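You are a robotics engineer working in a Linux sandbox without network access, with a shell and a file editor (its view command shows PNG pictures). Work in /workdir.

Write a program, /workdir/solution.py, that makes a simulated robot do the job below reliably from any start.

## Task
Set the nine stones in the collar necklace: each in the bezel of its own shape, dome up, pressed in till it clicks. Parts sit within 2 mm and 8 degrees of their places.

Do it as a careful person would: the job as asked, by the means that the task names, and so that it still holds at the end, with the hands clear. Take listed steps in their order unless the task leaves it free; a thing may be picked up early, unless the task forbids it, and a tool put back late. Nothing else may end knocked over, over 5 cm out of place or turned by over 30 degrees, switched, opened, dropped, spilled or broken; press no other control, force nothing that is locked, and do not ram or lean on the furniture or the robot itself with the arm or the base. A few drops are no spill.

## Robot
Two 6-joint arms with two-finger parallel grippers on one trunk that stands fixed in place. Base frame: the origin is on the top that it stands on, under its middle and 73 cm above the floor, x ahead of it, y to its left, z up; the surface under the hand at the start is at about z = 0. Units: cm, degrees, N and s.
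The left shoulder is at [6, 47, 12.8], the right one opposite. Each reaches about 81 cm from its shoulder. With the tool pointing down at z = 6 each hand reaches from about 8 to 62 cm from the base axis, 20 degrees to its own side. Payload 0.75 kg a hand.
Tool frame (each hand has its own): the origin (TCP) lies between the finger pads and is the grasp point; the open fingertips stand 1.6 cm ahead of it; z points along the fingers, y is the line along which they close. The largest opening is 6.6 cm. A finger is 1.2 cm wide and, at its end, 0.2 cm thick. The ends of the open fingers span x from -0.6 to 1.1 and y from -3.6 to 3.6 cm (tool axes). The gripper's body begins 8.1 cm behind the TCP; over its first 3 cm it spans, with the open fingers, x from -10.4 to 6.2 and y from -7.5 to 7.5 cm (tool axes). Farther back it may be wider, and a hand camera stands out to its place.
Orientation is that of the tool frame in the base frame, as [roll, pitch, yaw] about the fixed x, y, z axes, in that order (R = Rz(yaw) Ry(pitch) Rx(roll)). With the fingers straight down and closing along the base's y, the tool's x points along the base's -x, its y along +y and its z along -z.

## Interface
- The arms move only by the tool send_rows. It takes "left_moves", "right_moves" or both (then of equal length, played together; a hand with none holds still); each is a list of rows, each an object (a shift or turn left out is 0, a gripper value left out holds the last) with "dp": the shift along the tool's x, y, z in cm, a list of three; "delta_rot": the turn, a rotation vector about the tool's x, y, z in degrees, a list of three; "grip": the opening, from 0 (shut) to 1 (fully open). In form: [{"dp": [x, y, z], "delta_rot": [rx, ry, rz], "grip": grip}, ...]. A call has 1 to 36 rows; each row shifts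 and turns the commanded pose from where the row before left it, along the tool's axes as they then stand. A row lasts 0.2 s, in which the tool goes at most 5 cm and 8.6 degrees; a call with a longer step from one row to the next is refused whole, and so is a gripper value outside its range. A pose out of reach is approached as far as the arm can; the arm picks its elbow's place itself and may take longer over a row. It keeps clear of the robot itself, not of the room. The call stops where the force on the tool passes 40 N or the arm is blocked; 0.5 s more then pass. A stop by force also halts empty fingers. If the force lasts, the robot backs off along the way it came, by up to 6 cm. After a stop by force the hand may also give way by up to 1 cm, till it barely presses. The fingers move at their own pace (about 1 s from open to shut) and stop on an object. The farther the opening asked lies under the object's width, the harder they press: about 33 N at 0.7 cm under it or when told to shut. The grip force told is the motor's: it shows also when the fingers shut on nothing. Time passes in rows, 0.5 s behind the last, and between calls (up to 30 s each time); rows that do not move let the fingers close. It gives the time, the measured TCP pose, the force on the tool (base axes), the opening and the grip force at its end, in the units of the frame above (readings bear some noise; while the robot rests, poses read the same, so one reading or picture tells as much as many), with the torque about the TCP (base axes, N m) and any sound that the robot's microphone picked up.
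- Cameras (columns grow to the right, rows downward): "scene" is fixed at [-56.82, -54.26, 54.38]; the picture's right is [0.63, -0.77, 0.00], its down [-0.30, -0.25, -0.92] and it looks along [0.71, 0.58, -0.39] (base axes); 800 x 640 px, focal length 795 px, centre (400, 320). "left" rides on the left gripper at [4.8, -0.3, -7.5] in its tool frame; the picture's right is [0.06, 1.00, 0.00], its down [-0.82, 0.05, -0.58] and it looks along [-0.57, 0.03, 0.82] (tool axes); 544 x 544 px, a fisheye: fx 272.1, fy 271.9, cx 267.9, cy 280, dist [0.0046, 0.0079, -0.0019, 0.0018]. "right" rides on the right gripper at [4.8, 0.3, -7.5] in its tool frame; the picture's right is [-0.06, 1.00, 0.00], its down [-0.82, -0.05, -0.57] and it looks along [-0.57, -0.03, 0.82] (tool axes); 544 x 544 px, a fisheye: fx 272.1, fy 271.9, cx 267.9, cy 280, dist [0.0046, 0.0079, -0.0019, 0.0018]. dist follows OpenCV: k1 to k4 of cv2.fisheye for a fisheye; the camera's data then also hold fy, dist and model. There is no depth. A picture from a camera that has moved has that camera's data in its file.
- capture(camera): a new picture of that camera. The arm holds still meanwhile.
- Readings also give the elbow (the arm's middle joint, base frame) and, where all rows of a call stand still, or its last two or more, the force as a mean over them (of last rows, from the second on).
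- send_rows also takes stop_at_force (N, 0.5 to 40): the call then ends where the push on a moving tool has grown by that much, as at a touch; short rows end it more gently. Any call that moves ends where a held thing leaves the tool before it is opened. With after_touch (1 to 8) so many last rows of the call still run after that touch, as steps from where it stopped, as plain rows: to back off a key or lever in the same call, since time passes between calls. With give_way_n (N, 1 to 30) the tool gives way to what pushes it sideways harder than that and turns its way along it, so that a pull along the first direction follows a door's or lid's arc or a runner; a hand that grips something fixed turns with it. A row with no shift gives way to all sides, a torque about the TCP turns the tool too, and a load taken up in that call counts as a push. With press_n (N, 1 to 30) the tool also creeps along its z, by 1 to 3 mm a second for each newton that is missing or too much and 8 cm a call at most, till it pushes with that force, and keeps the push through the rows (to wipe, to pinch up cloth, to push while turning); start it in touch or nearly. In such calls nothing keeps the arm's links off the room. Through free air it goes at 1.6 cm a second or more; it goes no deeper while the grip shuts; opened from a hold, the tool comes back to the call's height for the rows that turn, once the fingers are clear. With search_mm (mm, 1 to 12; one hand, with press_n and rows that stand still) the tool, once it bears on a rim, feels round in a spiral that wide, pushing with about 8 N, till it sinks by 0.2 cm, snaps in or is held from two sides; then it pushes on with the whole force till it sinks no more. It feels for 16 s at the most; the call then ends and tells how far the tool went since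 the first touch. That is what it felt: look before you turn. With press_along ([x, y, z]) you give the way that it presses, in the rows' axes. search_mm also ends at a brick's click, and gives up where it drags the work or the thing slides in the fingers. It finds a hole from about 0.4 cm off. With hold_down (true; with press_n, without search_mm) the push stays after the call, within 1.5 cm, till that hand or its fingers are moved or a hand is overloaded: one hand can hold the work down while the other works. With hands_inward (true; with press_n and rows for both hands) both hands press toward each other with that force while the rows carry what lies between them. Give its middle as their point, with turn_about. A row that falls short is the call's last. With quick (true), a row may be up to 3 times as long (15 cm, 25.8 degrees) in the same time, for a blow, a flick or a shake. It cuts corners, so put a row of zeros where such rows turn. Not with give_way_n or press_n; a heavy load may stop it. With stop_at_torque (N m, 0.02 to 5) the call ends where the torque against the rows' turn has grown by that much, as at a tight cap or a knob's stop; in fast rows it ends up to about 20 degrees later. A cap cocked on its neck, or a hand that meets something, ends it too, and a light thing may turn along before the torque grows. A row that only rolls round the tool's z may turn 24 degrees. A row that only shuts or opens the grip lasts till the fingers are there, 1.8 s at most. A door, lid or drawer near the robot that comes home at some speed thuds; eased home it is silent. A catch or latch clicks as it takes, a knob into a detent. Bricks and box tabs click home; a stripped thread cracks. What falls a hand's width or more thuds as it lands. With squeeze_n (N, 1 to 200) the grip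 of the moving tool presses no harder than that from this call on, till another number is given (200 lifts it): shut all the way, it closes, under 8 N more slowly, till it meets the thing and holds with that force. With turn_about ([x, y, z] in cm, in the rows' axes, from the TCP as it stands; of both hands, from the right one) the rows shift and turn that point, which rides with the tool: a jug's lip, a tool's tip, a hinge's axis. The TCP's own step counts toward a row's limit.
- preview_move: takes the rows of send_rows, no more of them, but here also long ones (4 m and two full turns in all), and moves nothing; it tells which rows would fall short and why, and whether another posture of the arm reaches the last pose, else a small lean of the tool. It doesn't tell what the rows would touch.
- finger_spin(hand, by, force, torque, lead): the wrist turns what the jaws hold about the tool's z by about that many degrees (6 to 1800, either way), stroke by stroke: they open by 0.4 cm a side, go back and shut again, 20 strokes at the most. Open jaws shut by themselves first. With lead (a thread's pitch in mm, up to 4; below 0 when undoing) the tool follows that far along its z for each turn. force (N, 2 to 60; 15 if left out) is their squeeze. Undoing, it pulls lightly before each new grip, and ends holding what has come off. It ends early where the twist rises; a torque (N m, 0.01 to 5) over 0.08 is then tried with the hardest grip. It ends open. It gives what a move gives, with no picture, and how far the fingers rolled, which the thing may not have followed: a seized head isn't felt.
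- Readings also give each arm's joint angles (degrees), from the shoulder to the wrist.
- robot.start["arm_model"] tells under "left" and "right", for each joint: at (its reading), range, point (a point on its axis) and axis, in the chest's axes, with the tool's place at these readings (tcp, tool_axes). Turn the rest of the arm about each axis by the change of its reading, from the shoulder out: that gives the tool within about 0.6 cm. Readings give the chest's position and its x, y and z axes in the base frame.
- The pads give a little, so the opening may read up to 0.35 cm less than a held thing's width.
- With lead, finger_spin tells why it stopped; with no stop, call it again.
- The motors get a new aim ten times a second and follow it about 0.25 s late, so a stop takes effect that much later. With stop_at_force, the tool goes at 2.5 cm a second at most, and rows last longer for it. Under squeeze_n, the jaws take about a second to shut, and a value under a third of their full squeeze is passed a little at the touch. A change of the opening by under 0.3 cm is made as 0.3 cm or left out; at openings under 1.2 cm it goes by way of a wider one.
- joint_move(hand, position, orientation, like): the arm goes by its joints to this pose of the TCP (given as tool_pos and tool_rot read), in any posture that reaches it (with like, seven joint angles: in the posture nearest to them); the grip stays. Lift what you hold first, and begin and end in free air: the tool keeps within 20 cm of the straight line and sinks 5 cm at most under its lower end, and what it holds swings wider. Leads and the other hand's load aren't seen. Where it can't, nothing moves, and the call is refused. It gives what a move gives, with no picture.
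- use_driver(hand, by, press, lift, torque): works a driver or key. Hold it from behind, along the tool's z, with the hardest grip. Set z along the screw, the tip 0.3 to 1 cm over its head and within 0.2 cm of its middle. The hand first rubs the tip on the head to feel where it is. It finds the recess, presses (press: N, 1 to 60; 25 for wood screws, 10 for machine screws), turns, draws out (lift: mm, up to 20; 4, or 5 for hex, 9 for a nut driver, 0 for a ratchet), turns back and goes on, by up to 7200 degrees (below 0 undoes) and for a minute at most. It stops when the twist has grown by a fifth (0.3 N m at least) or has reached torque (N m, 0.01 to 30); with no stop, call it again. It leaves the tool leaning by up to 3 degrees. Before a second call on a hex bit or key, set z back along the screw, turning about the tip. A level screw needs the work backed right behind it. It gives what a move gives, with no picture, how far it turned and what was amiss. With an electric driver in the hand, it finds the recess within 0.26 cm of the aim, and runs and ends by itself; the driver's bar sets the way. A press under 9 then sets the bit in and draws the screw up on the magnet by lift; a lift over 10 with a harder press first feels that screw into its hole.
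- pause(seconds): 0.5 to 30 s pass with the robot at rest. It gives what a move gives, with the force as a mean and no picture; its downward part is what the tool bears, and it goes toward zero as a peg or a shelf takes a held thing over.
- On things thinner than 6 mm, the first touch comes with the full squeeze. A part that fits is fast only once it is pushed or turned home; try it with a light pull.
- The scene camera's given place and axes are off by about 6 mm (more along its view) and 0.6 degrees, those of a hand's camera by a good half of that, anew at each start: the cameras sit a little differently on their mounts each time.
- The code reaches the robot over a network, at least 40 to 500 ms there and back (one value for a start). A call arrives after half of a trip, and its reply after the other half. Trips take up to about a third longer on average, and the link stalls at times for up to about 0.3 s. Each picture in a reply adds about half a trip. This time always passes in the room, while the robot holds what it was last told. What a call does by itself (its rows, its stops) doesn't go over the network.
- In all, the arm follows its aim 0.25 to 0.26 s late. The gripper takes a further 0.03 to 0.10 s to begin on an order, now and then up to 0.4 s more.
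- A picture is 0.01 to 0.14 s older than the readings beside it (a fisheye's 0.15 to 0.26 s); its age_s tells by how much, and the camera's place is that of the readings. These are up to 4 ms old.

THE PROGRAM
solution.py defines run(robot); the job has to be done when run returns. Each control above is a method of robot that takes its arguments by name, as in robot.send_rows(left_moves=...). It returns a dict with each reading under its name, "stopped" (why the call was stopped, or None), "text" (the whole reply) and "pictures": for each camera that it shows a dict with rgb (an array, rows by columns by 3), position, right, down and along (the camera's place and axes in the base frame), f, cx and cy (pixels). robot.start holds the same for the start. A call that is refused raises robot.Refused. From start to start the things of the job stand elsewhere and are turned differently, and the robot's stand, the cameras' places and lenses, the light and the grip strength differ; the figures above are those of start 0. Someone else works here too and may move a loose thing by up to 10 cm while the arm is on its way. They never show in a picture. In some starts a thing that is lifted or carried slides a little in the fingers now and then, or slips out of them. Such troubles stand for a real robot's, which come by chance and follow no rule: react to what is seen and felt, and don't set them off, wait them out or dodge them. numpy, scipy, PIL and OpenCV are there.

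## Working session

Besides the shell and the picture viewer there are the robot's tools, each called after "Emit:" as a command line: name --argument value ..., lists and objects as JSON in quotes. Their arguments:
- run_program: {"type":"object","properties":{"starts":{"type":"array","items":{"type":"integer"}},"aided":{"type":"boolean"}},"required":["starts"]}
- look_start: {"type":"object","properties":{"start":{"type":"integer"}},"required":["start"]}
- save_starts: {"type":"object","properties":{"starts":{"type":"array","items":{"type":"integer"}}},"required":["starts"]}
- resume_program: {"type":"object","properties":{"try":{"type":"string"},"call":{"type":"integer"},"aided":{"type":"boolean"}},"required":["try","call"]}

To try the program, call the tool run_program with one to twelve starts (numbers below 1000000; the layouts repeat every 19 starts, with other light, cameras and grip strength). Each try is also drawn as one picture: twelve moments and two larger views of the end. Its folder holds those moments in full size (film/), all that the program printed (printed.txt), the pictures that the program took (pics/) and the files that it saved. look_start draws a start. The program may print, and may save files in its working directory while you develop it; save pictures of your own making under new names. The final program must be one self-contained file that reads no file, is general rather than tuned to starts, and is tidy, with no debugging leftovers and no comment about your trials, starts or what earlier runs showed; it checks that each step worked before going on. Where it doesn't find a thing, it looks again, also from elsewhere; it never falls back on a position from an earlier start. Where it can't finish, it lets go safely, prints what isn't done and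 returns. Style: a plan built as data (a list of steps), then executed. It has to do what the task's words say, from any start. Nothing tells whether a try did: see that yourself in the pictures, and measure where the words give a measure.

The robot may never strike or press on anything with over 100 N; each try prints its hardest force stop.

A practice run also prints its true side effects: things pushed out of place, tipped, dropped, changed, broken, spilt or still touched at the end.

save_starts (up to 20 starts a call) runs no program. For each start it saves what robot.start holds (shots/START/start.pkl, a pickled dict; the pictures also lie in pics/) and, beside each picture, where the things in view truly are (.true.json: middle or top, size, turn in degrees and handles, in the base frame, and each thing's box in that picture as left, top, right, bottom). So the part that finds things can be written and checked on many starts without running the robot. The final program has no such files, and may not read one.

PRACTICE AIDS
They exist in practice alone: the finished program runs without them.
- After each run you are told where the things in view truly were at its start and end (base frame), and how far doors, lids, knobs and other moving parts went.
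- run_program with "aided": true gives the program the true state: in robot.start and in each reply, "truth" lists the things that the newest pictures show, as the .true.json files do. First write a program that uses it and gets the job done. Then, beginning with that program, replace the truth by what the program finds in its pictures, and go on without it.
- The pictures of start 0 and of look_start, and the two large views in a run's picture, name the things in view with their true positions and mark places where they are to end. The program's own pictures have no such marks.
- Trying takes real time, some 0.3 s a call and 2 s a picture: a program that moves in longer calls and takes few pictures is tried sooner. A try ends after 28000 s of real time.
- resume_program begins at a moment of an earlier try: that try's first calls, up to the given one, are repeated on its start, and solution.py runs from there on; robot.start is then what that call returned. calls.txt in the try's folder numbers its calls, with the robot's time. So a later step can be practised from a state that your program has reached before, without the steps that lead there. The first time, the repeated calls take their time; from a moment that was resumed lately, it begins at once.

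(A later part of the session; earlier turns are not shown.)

```bash
cd /workdir; cat dev/p2_vision.py; cat dev/logwrap.py; cat dev/lib.py; ls runs/014_start8; tail -30 runs/014_start8/printed.txt
```

```text
# ---------------------------------------------------------------------------------------------------
# Pictures

def camera_pose(data):
    matrix = pose(data["position"])
    matrix[:3, :3] = Rotation.from_matrix(np.array([data["right"], data["down"], data["along"]]).T).as_matrix()
    return matrix


class Picture:
    """A picture with its lens, the pose it is taken to have, and the fingers' outline if they show."""

    def __init__(self, data, camera, mount=None, opening=None):
        self.rgb = np.asarray(data["rgb"], np.float32)
        self.camera = camera
        self.focal = np.array([data["f"], data.get("fy", data["f"])])
        self.centre = np.array([data["cx"], data["cy"]])
        self.fisheye = np.r_[data["dist"][::-1], 1] if data.get("model") == "fisheye" else None
        self.grey = self.rgb.min(2)
        red, green, blue = np.moveaxis(self.rgb, 2, 0)
        self.chroma = np.stack([0.707 * (red - green), 0.408 * (red + green - 2 * blue)])
        self.tips = None
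        if mount is not None:
            corners = (FINGER[0] + [0, opening / 2, 0]) * [[1, -1, 1], [1, 1, 1]]
            self.tips = self.pixels(transform(inverse(mount), corners))

    def pixels(self, points):
        """Where points of the camera's frame show."""
        xy, z = points[..., :2], points[..., 2:]
        if self.fisheye is None:
            return xy / z * self.focal + self.centre
        angle = np.arctan2(np.linalg.norm(xy, axis=-1, keepdims=True), z)
        return unit(xy) * angle * np.polyval(self.fisheye, angle ** 2) * self.focal + self.centre

    def project(self, points):
        return self.pixels(transform(inverse(self.camera), points))

    def point_at(self, pixel, z):
        """The point at height z that shows at this pixel, or None above the horizon."""
        xy = (np.asarray(pixel) - self.centre) / self.focal
        ray = np.r_[xy, 1]
        if self.fisheye is not None:
            angle = np.linalg.norm(xy)
            for _ in range(5):
                angle = np.linalg.norm(xy) / np.polyval(self.fisheye, angle ** 2)
            ray = np.r_[unit(xy) * np.sin(angle), np.cos(angle)]
        ray = self.camera[:3, :3] @ unit(ray)
        return None if ray[2] > -0.15 else self.camera[:3, 3] + ray * (z - self.camera[2, 3]) / ray[2]

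    def shows(self, pixels, between_fingers=False):
        """Which pixels lie in the picture and are not covered by the fingers."""
        u, v = pixels[..., 0], pixels[..., 1]
        height, width = self.grey.shape
        inside = (u > 4) & (v > 4) & (u < width - 5) & (v < height - 5)
        if self.fisheye is not None:
            inside &= np.linalg.norm(pixels - self.centre, axis=-1) < 1.075 * self.focal[0]
        if self.tips is not None:
            (left, left_v), (right, right_v) = self.tips
            outside = np.maximum(np.maximum(left - u, u - right), 0)
            free = v < np.interp(u, [left, right], [left_v, right_v]) - 7 + np.minimum(0.36 * outside, 40)
            inside &= free | (between_fingers & (u > left) & (u < right) & (v < left_v + 150))
        return inside


def sample(image, pixels):
    return ndimage.map_coordinates(image, [pixels[..., 1], pixels[..., 0]], order=1, mode="nearest")


def profiles(image, pixels, normals, reach):
    """The image along each normal, in quarter pixels and a little beyond the reach."""
    steps = np.arange(-reach - 2, reach + 2.01, 0.25)
    line = pixels[:, None] + normals[:, None] * steps[:, None]
    return sum(sample(image, line + side * across(normals)[:, None]) for side in (-1, 0, 1)) / 3


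def steepest_fall(values, reach, least):
    """Where each profile falls fastest, counted from its middle, and whether that is a clear edge."""
    steps = np.arange(-reach - 2, reach + 2.01, 0.25)
    fall = -4 * ndimage.gaussian_filter1d(values, 3, axis=1, order=1)
    peak = np.zeros(fall.shape, bool)
    peak[:, 8:-8] = (fall[:, 8:-8] >= fall[:, 7:-9]) & (fall[:, 8:-8] > fall[:, 9:-7])
    best = np.clip(np.argmax(np.where(peak, fall * np.exp(-0.35 * (steps / reach) ** 2), 0), axis=1), 1, None)
    rows = np.arange(len(best))
    before, top, after = fall[rows, best - 1], fall[rows, best], fall[rows, best + 1]
    offset = steps[best] + 0.125 * (before - after) / np.minimum(before - 2 * top + after, -1e-6)
    return offset, peak[rows, best] & (top > least)


@dataclass
class Fit:
    pose: np.ndarray  # in the camera's frame
    spread: np.ndarray  # covariance of a twist in the thing's own frame
    points: int  # outline points that should show
    match: float  # the share of them that lie on an edge


def fit_outline(picture, guess, sigmas, find_edges, reaches):
    """Moves a thing's pose in the camera's frame till its outline lies on the picture's edges.

    find_edges(pose, reach) gives the outline's points in the thing's frame, and for each its normal in
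    the picture, the offset of the nearest edge, whether there is one, and a weight. sigmas tell how
    sure the guess is, as a twist in the thing's frame.
    """
    twist, prior = np.zeros(6), np.diag(1 / np.square(sigmas))
    for reach in reaches:
        points, normals, offsets, found, weights = find_edges(guess @ from_twist(twist), reach)
        if found.sum() < 8:
            return Fit(guess, np.linalg.inv(prior), len(points), 0.0)

        def along_normals(at):
            return np.sum(picture.pixels(transform(guess @ from_twist(at), points)) * normals, axis=1)

        edges = along_normals(twist) + offsets
        for _ in range(4):
            now = along_normals(twist)
            slopes = np.stack([(along_normals(twist + 1e-4 * axis) - now) / 1e-4 for axis in np.eye(6)], 1)
            trust = found * weights / (1 + (4 * (edges - now) / reach) ** 2)
            normal_matrix = slopes.T @ (slopes * trust[:, None]) + prior
            twist = twist + np.linalg.solve(normal_matrix, slopes.T @ (trust * (edges - now)) - prior @ twist)
    match = np.mean(found & (abs(edges - along_normals(twist)) < 0.8))
    return Fit(guess @ from_twist(twist), np.linalg.inv(normal_matrix), len(points), match)


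def edge_normals(picture, seen_pose, points, tangents):
    """Pixels of points on edges, and the edges' normals there."""
    pixels = picture.pixels(transform(seen_pose, points))
    return pixels, across(unit(picture.pixels(transform(seen_pose, points + 0.01 * tangents)) - pixels))


def fit_fingers(picture, mount, opening):
    """The tool's pose in the frame of its own camera, from the fingers' outline."""
    points, tangents = [], []
    for side in (-1, 1):
        corners = (FINGER + [0, opening / 2, 0]) * [1, side, 1]
        for start, end, count, margin in ((2, 0, 24, 0.06), (0, 1, 8, 0.2), (1, 3, 24, 0.06)):
            edge = corners[end] - corners[start]
            points.append(corners[start] + np.linspace(margin, 1 - margin, count)[:, None] * edge)
            tangents.append(np.tile(side * edge, (count, 1)))
    points, tangents = np.vstack(points), np.vstack(tangents)
    brightness = picture.rgb.mean(2)

    def find_edges(tool, reach):
        pixels, normals = edge_normals(picture, tool, points, tangents)
        return (points, normals, *steepest_fall(profiles(brightness, pixels, normals, reach), reach, 5), 1.0)

    fits = [fit_outline(picture, inverse(mount) @ pose((x, 0, 0)), [1, 1, 1, 0.01, 0.01, 0.01], find_edges,
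                        (20, 12, 7, 4, 2, 2)) for x in (0, -0.5, 0.5)]
    return max(fits, key=lambda fit: fit.match)


def visible_edges(picture, seen_pose, edges):
    """Those of the necklace's edges that should show: points, directions to the dark side, weights."""
    from_dark = np.sum((inverse(seen_pose)[:2, 3] - edges[:, :2]) * edges[:, 2:4], axis=1) > 0
    points = with_z(edges[:, :2], np.where(from_dark, edges[:, 5], edges[:, 4]))
    shown = picture.shows(picture.pixels(transform(seen_pose, points)))
    return points[shown], edges[shown, 2:4], edges[shown, 6]


def fit_necklace(picture, necklace, edges, doubt):
    """The necklace's pose in the camera's frame; doubt is how far, in cm, the guess may be off."""
    guess = inverse(picture.camera) @ necklace
    colourful = cv2.dilate(np.uint8(np.linalg.norm(picture.chroma, axis=0) > 35), np.ones((9, 9), np.uint8))
    smooth = ndimage.gaussian_filter(picture.grey, 2.5)

    def contrast(seen_pose):
        points, to_dark, _ = visible_edges(picture, seen_pose, edges[::2])
        light, dark = (sample(smooth, picture.pixels(transform(seen_pose, points + with_z(side * to_dark, 0))))
                       for side in (-0.25, 0.25))
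        return np.clip(light - dark, -40, 40).sum()

    def find_edges(seen_pose, reach):
        points, to_dark, weights = visible_edges(picture, seen_pose, edges)
        pixels, normals = edge_normals(picture, seen_pose, points, with_z(across(to_dark), 0))
        bare = sample(colourful, pixels) == 0
        offsets, found = steepest_fall(profiles(picture.grey, pixels, normals, reach), reach, 4)
        return points[bare], normals[bare], offsets[bare], found[bare], weights[bare]

    if doubt < 0.5:
        return fit_outline(picture, guess, [1, 1, 1, 3, 3, 3], find_edges, (6, 4, 3, 2, 2))
    grid = np.arange(-doubt, doubt + 0.01, 0.3)
    starts = [max((guess @ level((x, y, z), yaw) for x in grid for y in grid), key=contrast)
              for z in (-0.8, 0.8) for yaw in (-3, 3)]
    fits = [fit_outline(picture, start, [2, 2, 2, 4, 4, 4], find_edges, (12, 9, 7, 5, 4, 3, 3, 2, 2)) for start in starts]
    return max(fits, key=lambda fit: fit.match * fit.points)


def search_necklace(picture):
    """Roughly where on the table the necklace lies, and how well its pattern matches there."""
    cell, half = 0.3, 42
    xs, ys = np.arange(-5, 62, cell), np.arange(-55, 55, cell)
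    table = np.stack([*np.meshgrid(xs, ys, indexing="ij"), np.full((len(xs), len(ys)), PLATE_TOP)], -1)
    pixels = picture.project(table)
    shown = picture.shows(pixels, between_fingers=True)
    brightness = np.log(sample(picture.rgb.mean(2), pixels) + 20)
    plan = np.where(shown, brightness, brightness[shown].mean()).astype(np.float32)
    outer, inner = plate_edges()
    pad = PAD_HALF * [[1, 1], [1, -1], [-1, -1], [-1, 1]]
    areas = [(pad, 0), (np.vstack([outer, inner[::-1]]), 1)] + [(b.shape.outline + [b.x, b.y], 0) for b in BEZELS]
    best = (-1.0, None)
    for yaw in range(0, 360, 6):
        pattern = np.ones((2 * half + 1, 2 * half + 1), np.float32)
        for polygon, value in areas:
            corners = polygon @ level((0, 0, 0), yaw)[:2, :2].T / cell + half
            cv2.fillPoly(pattern, [np.int32(np.round(corners[:, ::-1]))], value)
        scores = cv2.matchTemplate(plan, cv2.GaussianBlur(pattern, (0, 0), 1.2), cv2.TM_CCOEFF_NORMED)
        row, column = np.unravel_index(np.argmax(scores), scores.shape)
        if scores[row, column] > best[0]:
            best = (scores[row, column], level((xs[row + half], ys[column + half], 0), yaw))
    return best


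def fit_stone(picture, shape, guess, sigmas, reaches=(6, 4, 2.5, 2)):
    """A stone's pose in the camera's frame, from the outline of its colour."""

    def find_edges(seen_pose, reach):
        corners = picture.pixels(transform(seen_pose, shape.mesh))
        hull = cv2.convexHull(np.float32(corners), returnPoints=False)[:, 0]
        first, second, share, normals = trace(corners[hull], 1.5)
        points = shape.mesh[hull[first]] * (1 - share) + shape.mesh[hull[second]] * share
        pixels = picture.pixels(transform(seen_pose, points))
        colours = np.stack([profiles(plane, pixels, normals, reach) for plane in picture.chroma], -1)
        inner = [np.median(sample(plane, (pixels + pixels.mean(0)) / 2)) for plane in picture.chroma]
        towards_stone = unit(inner - colours[:, -1])
        return (points, normals, *steepest_fall(np.sum(colours * towards_stone[:, None], -1), reach, 2.5), 1.0)

    return fit_outline(picture, guess, [*sigmas[:5], 0.1 if shape is ROUND else sigmas[5]], find_edges, reaches)


def colour_spots(picture, shape):
    """Points on the table where something of this stone's colour and size shows."""
    hue, saturation, value = np.moveaxis(cv2.cvtColor(cv2.blur(picture.rgb, (3, 3)) / 255, cv2.COLOR_RGB2HSV), 2, 0)
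    low, high = shape.hues
    mask = ((hue - low) % 360 < high - low) & (saturation > 0.27) & (value > 0.18)
    if shape in (OVAL, HEXAGON):
        wood = (hue > 25) & (hue < 45) & (saturation > 0.2) & (value > 0.3)
        wood_hue, wood_saturation = (np.median(hue[wood]), np.median(saturation[wood])) if wood.any() else (33, 0.4)
        if shape is OVAL:
            mask &= saturation > 0.38
        else:
            mask &= hue * saturation > 1.42 * wood_hue * wood_saturation
    mask = cv2.morphologyEx(np.uint8(mask), cv2.MORPH_OPEN, np.ones((3, 3), np.uint8))
    mask = cv2.morphologyEx(mask, cv2.MORPH_CLOSE, np.ones((5, 5), np.uint8))
    spots = []
    for contour in cv2.findContours(mask, cv2.RETR_EXTERNAL, cv2.CHAIN_APPROX_NONE)[0]:
        hull = cv2.moments(cv2.convexHull(contour))
        if hull["m00"] < 12:
            continue
        pixel = np.array([hull["m10"], hull["m01"]]) / hull["m00"]
        point = picture.point_at(pixel, BOARD_TOP + 0.6)
        if point is not None and 0 < point[0] < 55 and abs(point[1]) < 50:
            expected = cv2.contourArea(cv2.convexHull(np.float32(picture.project(shape.mesh + point - [0, 0, 0.6]))))
            if 0.35 < hull["m00"] / expected < 1.9:
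                spots.append(pixel)
    return spots


def on_wood(picture, shape, place):
    """Whether the bare table shows round a stone."""
    pixels = picture.project(transform(place, with_z(circle(36) * (shape.radius + 1.1), 0)))
    red, green, blue = (sample(picture.rgb[..., plane], pixels[picture.shows(pixels)]) for plane in range(3))
    return np.sum((red > 1.25 * blue) & (green > 1.1 * blue)) > len(red) / 2


def measure_stone(picture, shape, pixel, support):
    """The pose of a stone that stands on its foot at this pixel and height, and how well its outline matches."""
    foot = picture.point_at(pixel, support + 0.6) - [0, 0, 0.6]
    fits = [fit_stone(picture, shape, inverse(picture.camera) @ level(foot, yaw), [1, 1, 0.04, 0.2, 0.2, 30])
            for yaw in np.arange(0, shape.period, 30)]
    best = max(fits, key=lambda fit: fit.match)
    seen = picture.camera @ best.pose
    return level(seen[:3, 3], yaw_of(seen)), best.match




# ---- development wrapper
import pickle as _pickle, time as _time, traceback as _tb
class _Log:
    def __init__(s,r):
        s._r=r; s.start=r.start; s.Refused=r.Refused; s.log=[]; s.tag=''; s.t0=_time.time(); s.clock=0
    def __getattr__(s,name):
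        def f(**k):
            t=_time.time()
            o=getattr(s._r,name)(**k)
            s.clock=o.get('clock',s.clock)
            kept=dict(o)
            if 'clock' in o: s.last=o
            if name=='preview_move': kept.pop('truth',None)
            if 'pictures' in o: kept['pictures']={c:{a:b for a,b in p.items() if a!='rgb'} for c,p in (o['pictures'] or {}).items()}
            s.log.append(dict(name=name,tag=s.tag,args=k,out=kept,wall=_time.time()-t))
            if name=='preview_move':
                if 'fall short' in o['text']: print('   #%d preview'%len(s.log),o['text'][:120])
            elif name!='capture':
                extra=[l for l in o['text'].split('\n') if not l.startswith(('clock','left_','right_','chest','left joints','right joints','stops so far'))]
                if extra or o.get('stopped'): print('   #%d TEXT'%len(s.log),extra,o.get('stopped'))
            return o
        return f
    def note(s,**k):
        if s.log: s.log[-1].setdefault('notes',{}).update(k)
_R=[None]
def _patch(owner,name,after=None,before=None):
    f=getattr(owner,name) if not isinstance(owner,dict) else owner[name]
    def g(*a,**k):
        c=before(*a,**k) if before else None
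        r=f(*a,**k)
        if after: after(r,c,*a,**k)
        return r
    if isinstance(owner,dict): owner[name]=g
    else: setattr(owner,name,g)
def _n(): return '#%d t=%.0f'%(len(_R[0].log),_R[0].clock)
def _err(s,hand):
    e=to_twist(s.hand@inverse(hand)); e[:3]=s.hand[:3,3]-hand[:3,3]; return e
def _move_after(r,c,s,hand,*a,**k):
    _R[0].note(hand=s.hand,target=hand,q=s.joints,q0=c[0],goal=c[1],aimq=s.solve(s.aim,s.joints),lag=s.lag.state.copy(),lag0=c[2],touching=k.get('touching',False),side=s.side)
    print('  ',_n(),s.side[0],'touch' if k.get('touching') else 'move',hand[:3,3],'%.0f'%yaw_of(hand),'err',_err(s,hand),'F',np.array(_R[0].last[s.side+'_wrist_force']),'w',s.opening)
_patch(Arm,'move',_move_after,lambda s,hand,*a,**k:(s.joints.copy(),s.without_sticking(s.joints_for(hand)),s.lag.state.copy()))
_patch(Arm,'push',lambda r,c,s,hand,f:print('  ',_n(),s.side[0],'push',f,'err',_err(s,hand),'F',np.array(_R[0].last.get(s.side+'_mean force') or _R[0].last[s.side+'_wrist_force'])))
_patch(Arm,'grip',lambda r,c,s,o:print('  ',_n(),s.side[0],'grip %.2f'%o,'moved',s.hand[:3,3]-c[:3,3],'w',s.opening,_R[0].last[s.side+'_gripper_force']),lambda s,*a,**k:s.hand)
_patch(Arm,'calibrate',lambda r,c,s,N,fit:print('  ',_n(),s.side[0],'calib pts',fit.points,'match %.2f'%fit.match,'pred miss',c),lambda s,N,fit:to_twist(inverse(fit.pose)@inverse(s.hand@inverse(HAND)@s.mount)@N))
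_patch(Arm,'measure_mount',lambda r,c,s,d:print('  ',_n(),s.side[0],'mount',s.mount[:3,3],[(round(float(f.match),2),inverse(f.pose)[:3,3]) for f in s.finger_fits[-1:]]))
def _look_after(r,c,s): _R[0].note(camera=r.camera,mount=s.mount.copy(),opening=s.opening,hand=s.hand,q=s.joints,side=s.side)
_patch(Arm,'look',_look_after)
def _fs_after(r,c,picture,shape,guess,sigmas,*a):
    if sigmas[0]<1:
        _R[0].log[-1].setdefault('fits',[]).append((shape.name,guess,r.pose,r.match,sigmas))
        print('  ',_n(),'fit_stone',shape.name,'match %.2f'%r.match,'vs guess',to_twist(inverse(guess)@r.pose),'world',to_twist(picture.camera@r.pose))
_patch(globals(),'fit_stone',_fs_after)
def _ms_after(r,c,picture,shape,*a):
    _R[0].log[-1].setdefault('fits',[]).append((shape.name,None,inverse(picture.camera)@r[0],r[1],None))
    print('  ',_n(),'measure_stone',shape.name,'match %.2f'%r[1],to_twist(r[0]))
_patch(globals(),'measure_stone',_ms_after)
def _step_before(name):
    def f(job,*a):
        o=a[0] if a else None
        _R[0].tag=name
        print(_n(),'STEP',name,getattr(o,'side',''),*((o.stone.shape.name,o.arm.side,o.stone.pose[:3,3],'bezel',BEZELS.index(o.bezel)) if isinstance(o,Order) else ()))
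    return f
def _step_after(r,c,job,*a):
    o=a[0] if a else None
    _R[0].note(necklace=job.necklace,held=getattr(o,'held',None),empty=[BEZELS.index(b) for b in job.empty])
    if o is None and job.necklace is not None: print('    necklace',to_twist(job.necklace),'loose',[(s.shape.name[0],s.pose[:3,3].round(1).tolist()) for s in job.loose])
    if isinstance(o,Order) and o.held is not None and _R[0].tag in ('pick_up','carry'): print('    held',to_twist(o.held))
for _s in _STEPS:
    if hasattr(Job,_s): _patch(Job,_s,_step_after,_step_before(_s))
_run=run
def run(robot):
    np.set_printoptions(precision=2,suppress=True,linewidth=250)
    r=_R[0]=_Log(robot)
    try: _run(r)
    except Exception: _tb.print_exc(file=__import__('sys').stdout)
    finally:
        print('wall',round(_time.time()-r.t0),'in pictures',round(sum(e['wall'] for e in r.log if e['name']=='capture')),'n',sum(e['name']=='capture' for e in r.log),'in moves',round(sum(e['wall'] for e in r.log if e['name']!='capture')),'clock',r.clock)
        _pickle.dump(dict(start=robot.start,log=r.log),open('log.pkl','wb'))
import pickle,sys,glob,os,json,numpy as np
exec(''.join(open('/workdir/dev/'+f).read() for f in ('p1_geometry.py','p2_vision.py','p3_arm.py','p4_job.py')))
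np.set_printoptions(precision=2,suppress=True,linewidth=200)
def load(run):
    L=pickle.load(open(f'/workdir/runs/{run}/log.pkl','rb'))
    files=sorted((f for f in glob.glob(f'/workdir/runs/{run}/pics/*.png') if not os.path.basename(f).startswith('000')),key=lambda f:int(os.path.basename(f).split('_')[0]))
    caps=[e for e in L['log'] if e['name']=='capture']
    for e,f in zip(caps,files): e['file']=f
    for i,e in enumerate(L['log']): e['n']=i+1
    return L
def pic(e):
    side=e['args']['camera']; d=dict(e['out']['pictures'][side]); d['rgb']=cv2.imread(e['file'])[:,:,::-1].copy()
    n=e.get('notes',{})
    return Picture(d,n.get('camera',np.eye(4)),n.get('mount'),n.get('opening'))
def draw(P,items,centre=None,half=60,scale=6):
    c=np.array(centre if centre is not None else (272,272)); o=np.clip(np.round(c-half),0,544-2*half).astype(int)
    im=cv2.resize(np.uint8(P.rgb[o[1]:o[1]+2*half,o[0]:o[0]+2*half,::-1]),None,fx=scale,fy=scale,interpolation=cv2.INTER_CUBIC)
    for px,col,kind in items:
        p=(px-o+.5)*scale-.5
        if kind=='hull': cv2.polylines(im,[np.int32(cv2.convexHull(np.float32(p))*8)],True,col,1,cv2.LINE_AA,3)
        else:
            for x in p: cv2.circle(im,(int(x[0]),int(x[1])),1,col,-1)
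    return im
def grid(ims,cols,out='/workdir/v/m.png'):
    ims=list(ims)
    while len(ims)%cols: ims.append(np.zeros_like(ims[0]))
    cv2.imwrite(out,np.vstack([np.hstack(ims[i:i+cols]) for i in range(0,len(ims),cols)]))
SH={s.name:s for s in SHAPES}
calls.txt
film
film.png
pics
printed.txt
solution.py
    240 every row is in reach
    270 every row is in reach
    300 left hand would fall short: row 1 (row 1: joint 6 at its end (1 is at the shoulder); short by 5.1 cm and 23.0 degrees; another posture of the arm reaches the last pose)
    330 left hand would fall short: row 1 (row 1: joint 6 at its end (1 is at the shoulder); short by 9.0 cm and 51.0 degrees; another posture of the arm reaches the last pose)
(9, 5, 0.4)
    0 left hand would fall short: row 1 (row 1: the arm would meet the robot's body; short by 2.1 cm and 16.0 degrees; another posture of the arm reaches the last pose)
    30 left hand would fall short: row 1 (row 1: the arm would meet the robot's body; short by 2.1 cm and 13.0 degrees; no clear posture reaches the last pose from here; it does with the tool turned by [-14.0, 4.0, 0.0] degrees about the
    60 every row is in reach
    90 left hand would fall short: row 1 (row 1: the arm would meet the robot's body; short by 0.8 cm and 3.0 degrees; no clear posture reaches the last pose from here; it does with the tool turned by [0.0, 15.0, 0.0] degrees about the b
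    120 left hand would fall short: row 1 (row 1: the arm would meet the robot's body; short by 0.6 cm and 1.0 degrees; no clear posture reaches the last pose from here; it does with the tool turned by [-7.0, 13.0, 0.0] degrees about the 
    150 left hand would fall short: row 1 (row 1: the arm would meet the robot's body; short by 0.3 cm and 0.0 degrees; no clear posture reaches the last pose from here; it does with the tool turned by [-13.0, 8.0, 0.0] degrees about the 
    180 every row is in reach
    210 every row is in reach
    240 every row is in reach
    270 every row is in reach
    300 left hand would fall short: row 1 (row 1: joint 6 at its end (1 is at the shoulder); short by 5.2 cm and 25.0 degrees; no clear posture reaches the last pose from here; it does with the tool turned by [-14.0, 4.0, 0.0] degrees abo
    330 left hand would fall short: row 1 (row 1: joint 6 at its end (1 is at the shoulder); short by 8.6 cm and 52.0 degrees; no clear posture reaches the last pose from here; it does with the tool turned by [-13.0, 7.0, 0.0] degrees abo
(6, 15, 0.4)
    0 every row is in reach
    30 every row is in reach
    60 every row is in reach
    90 every row is in reach
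    120 every row is in reach
    150 every row is in reach
    180 every row is in reach
    210 every row is in reach
    240 every row is in reach
    270 left hand would fall short: row 1 (row 1: joint 6 at its end (1 is at the shoulder); short by 0.7 cm and 3.0 degrees; no clear posture reaches the last pose from here; it does with the tool turned by [0.0, -15.0, 0.0] degrees abou
    300 left hand would fall short: row 1 (row 1: joint 6 at its end (1 is at the shoulder); short by 4.9 cm and 28.0 degrees; another posture of the arm reaches the last pose)
    330 left hand would fall short: row 1 (row 1: joint 6 at its end (1 is at the shoulder); short by 7.6 cm and 53.0 degrees; another posture of the arm reaches the last pose)
```

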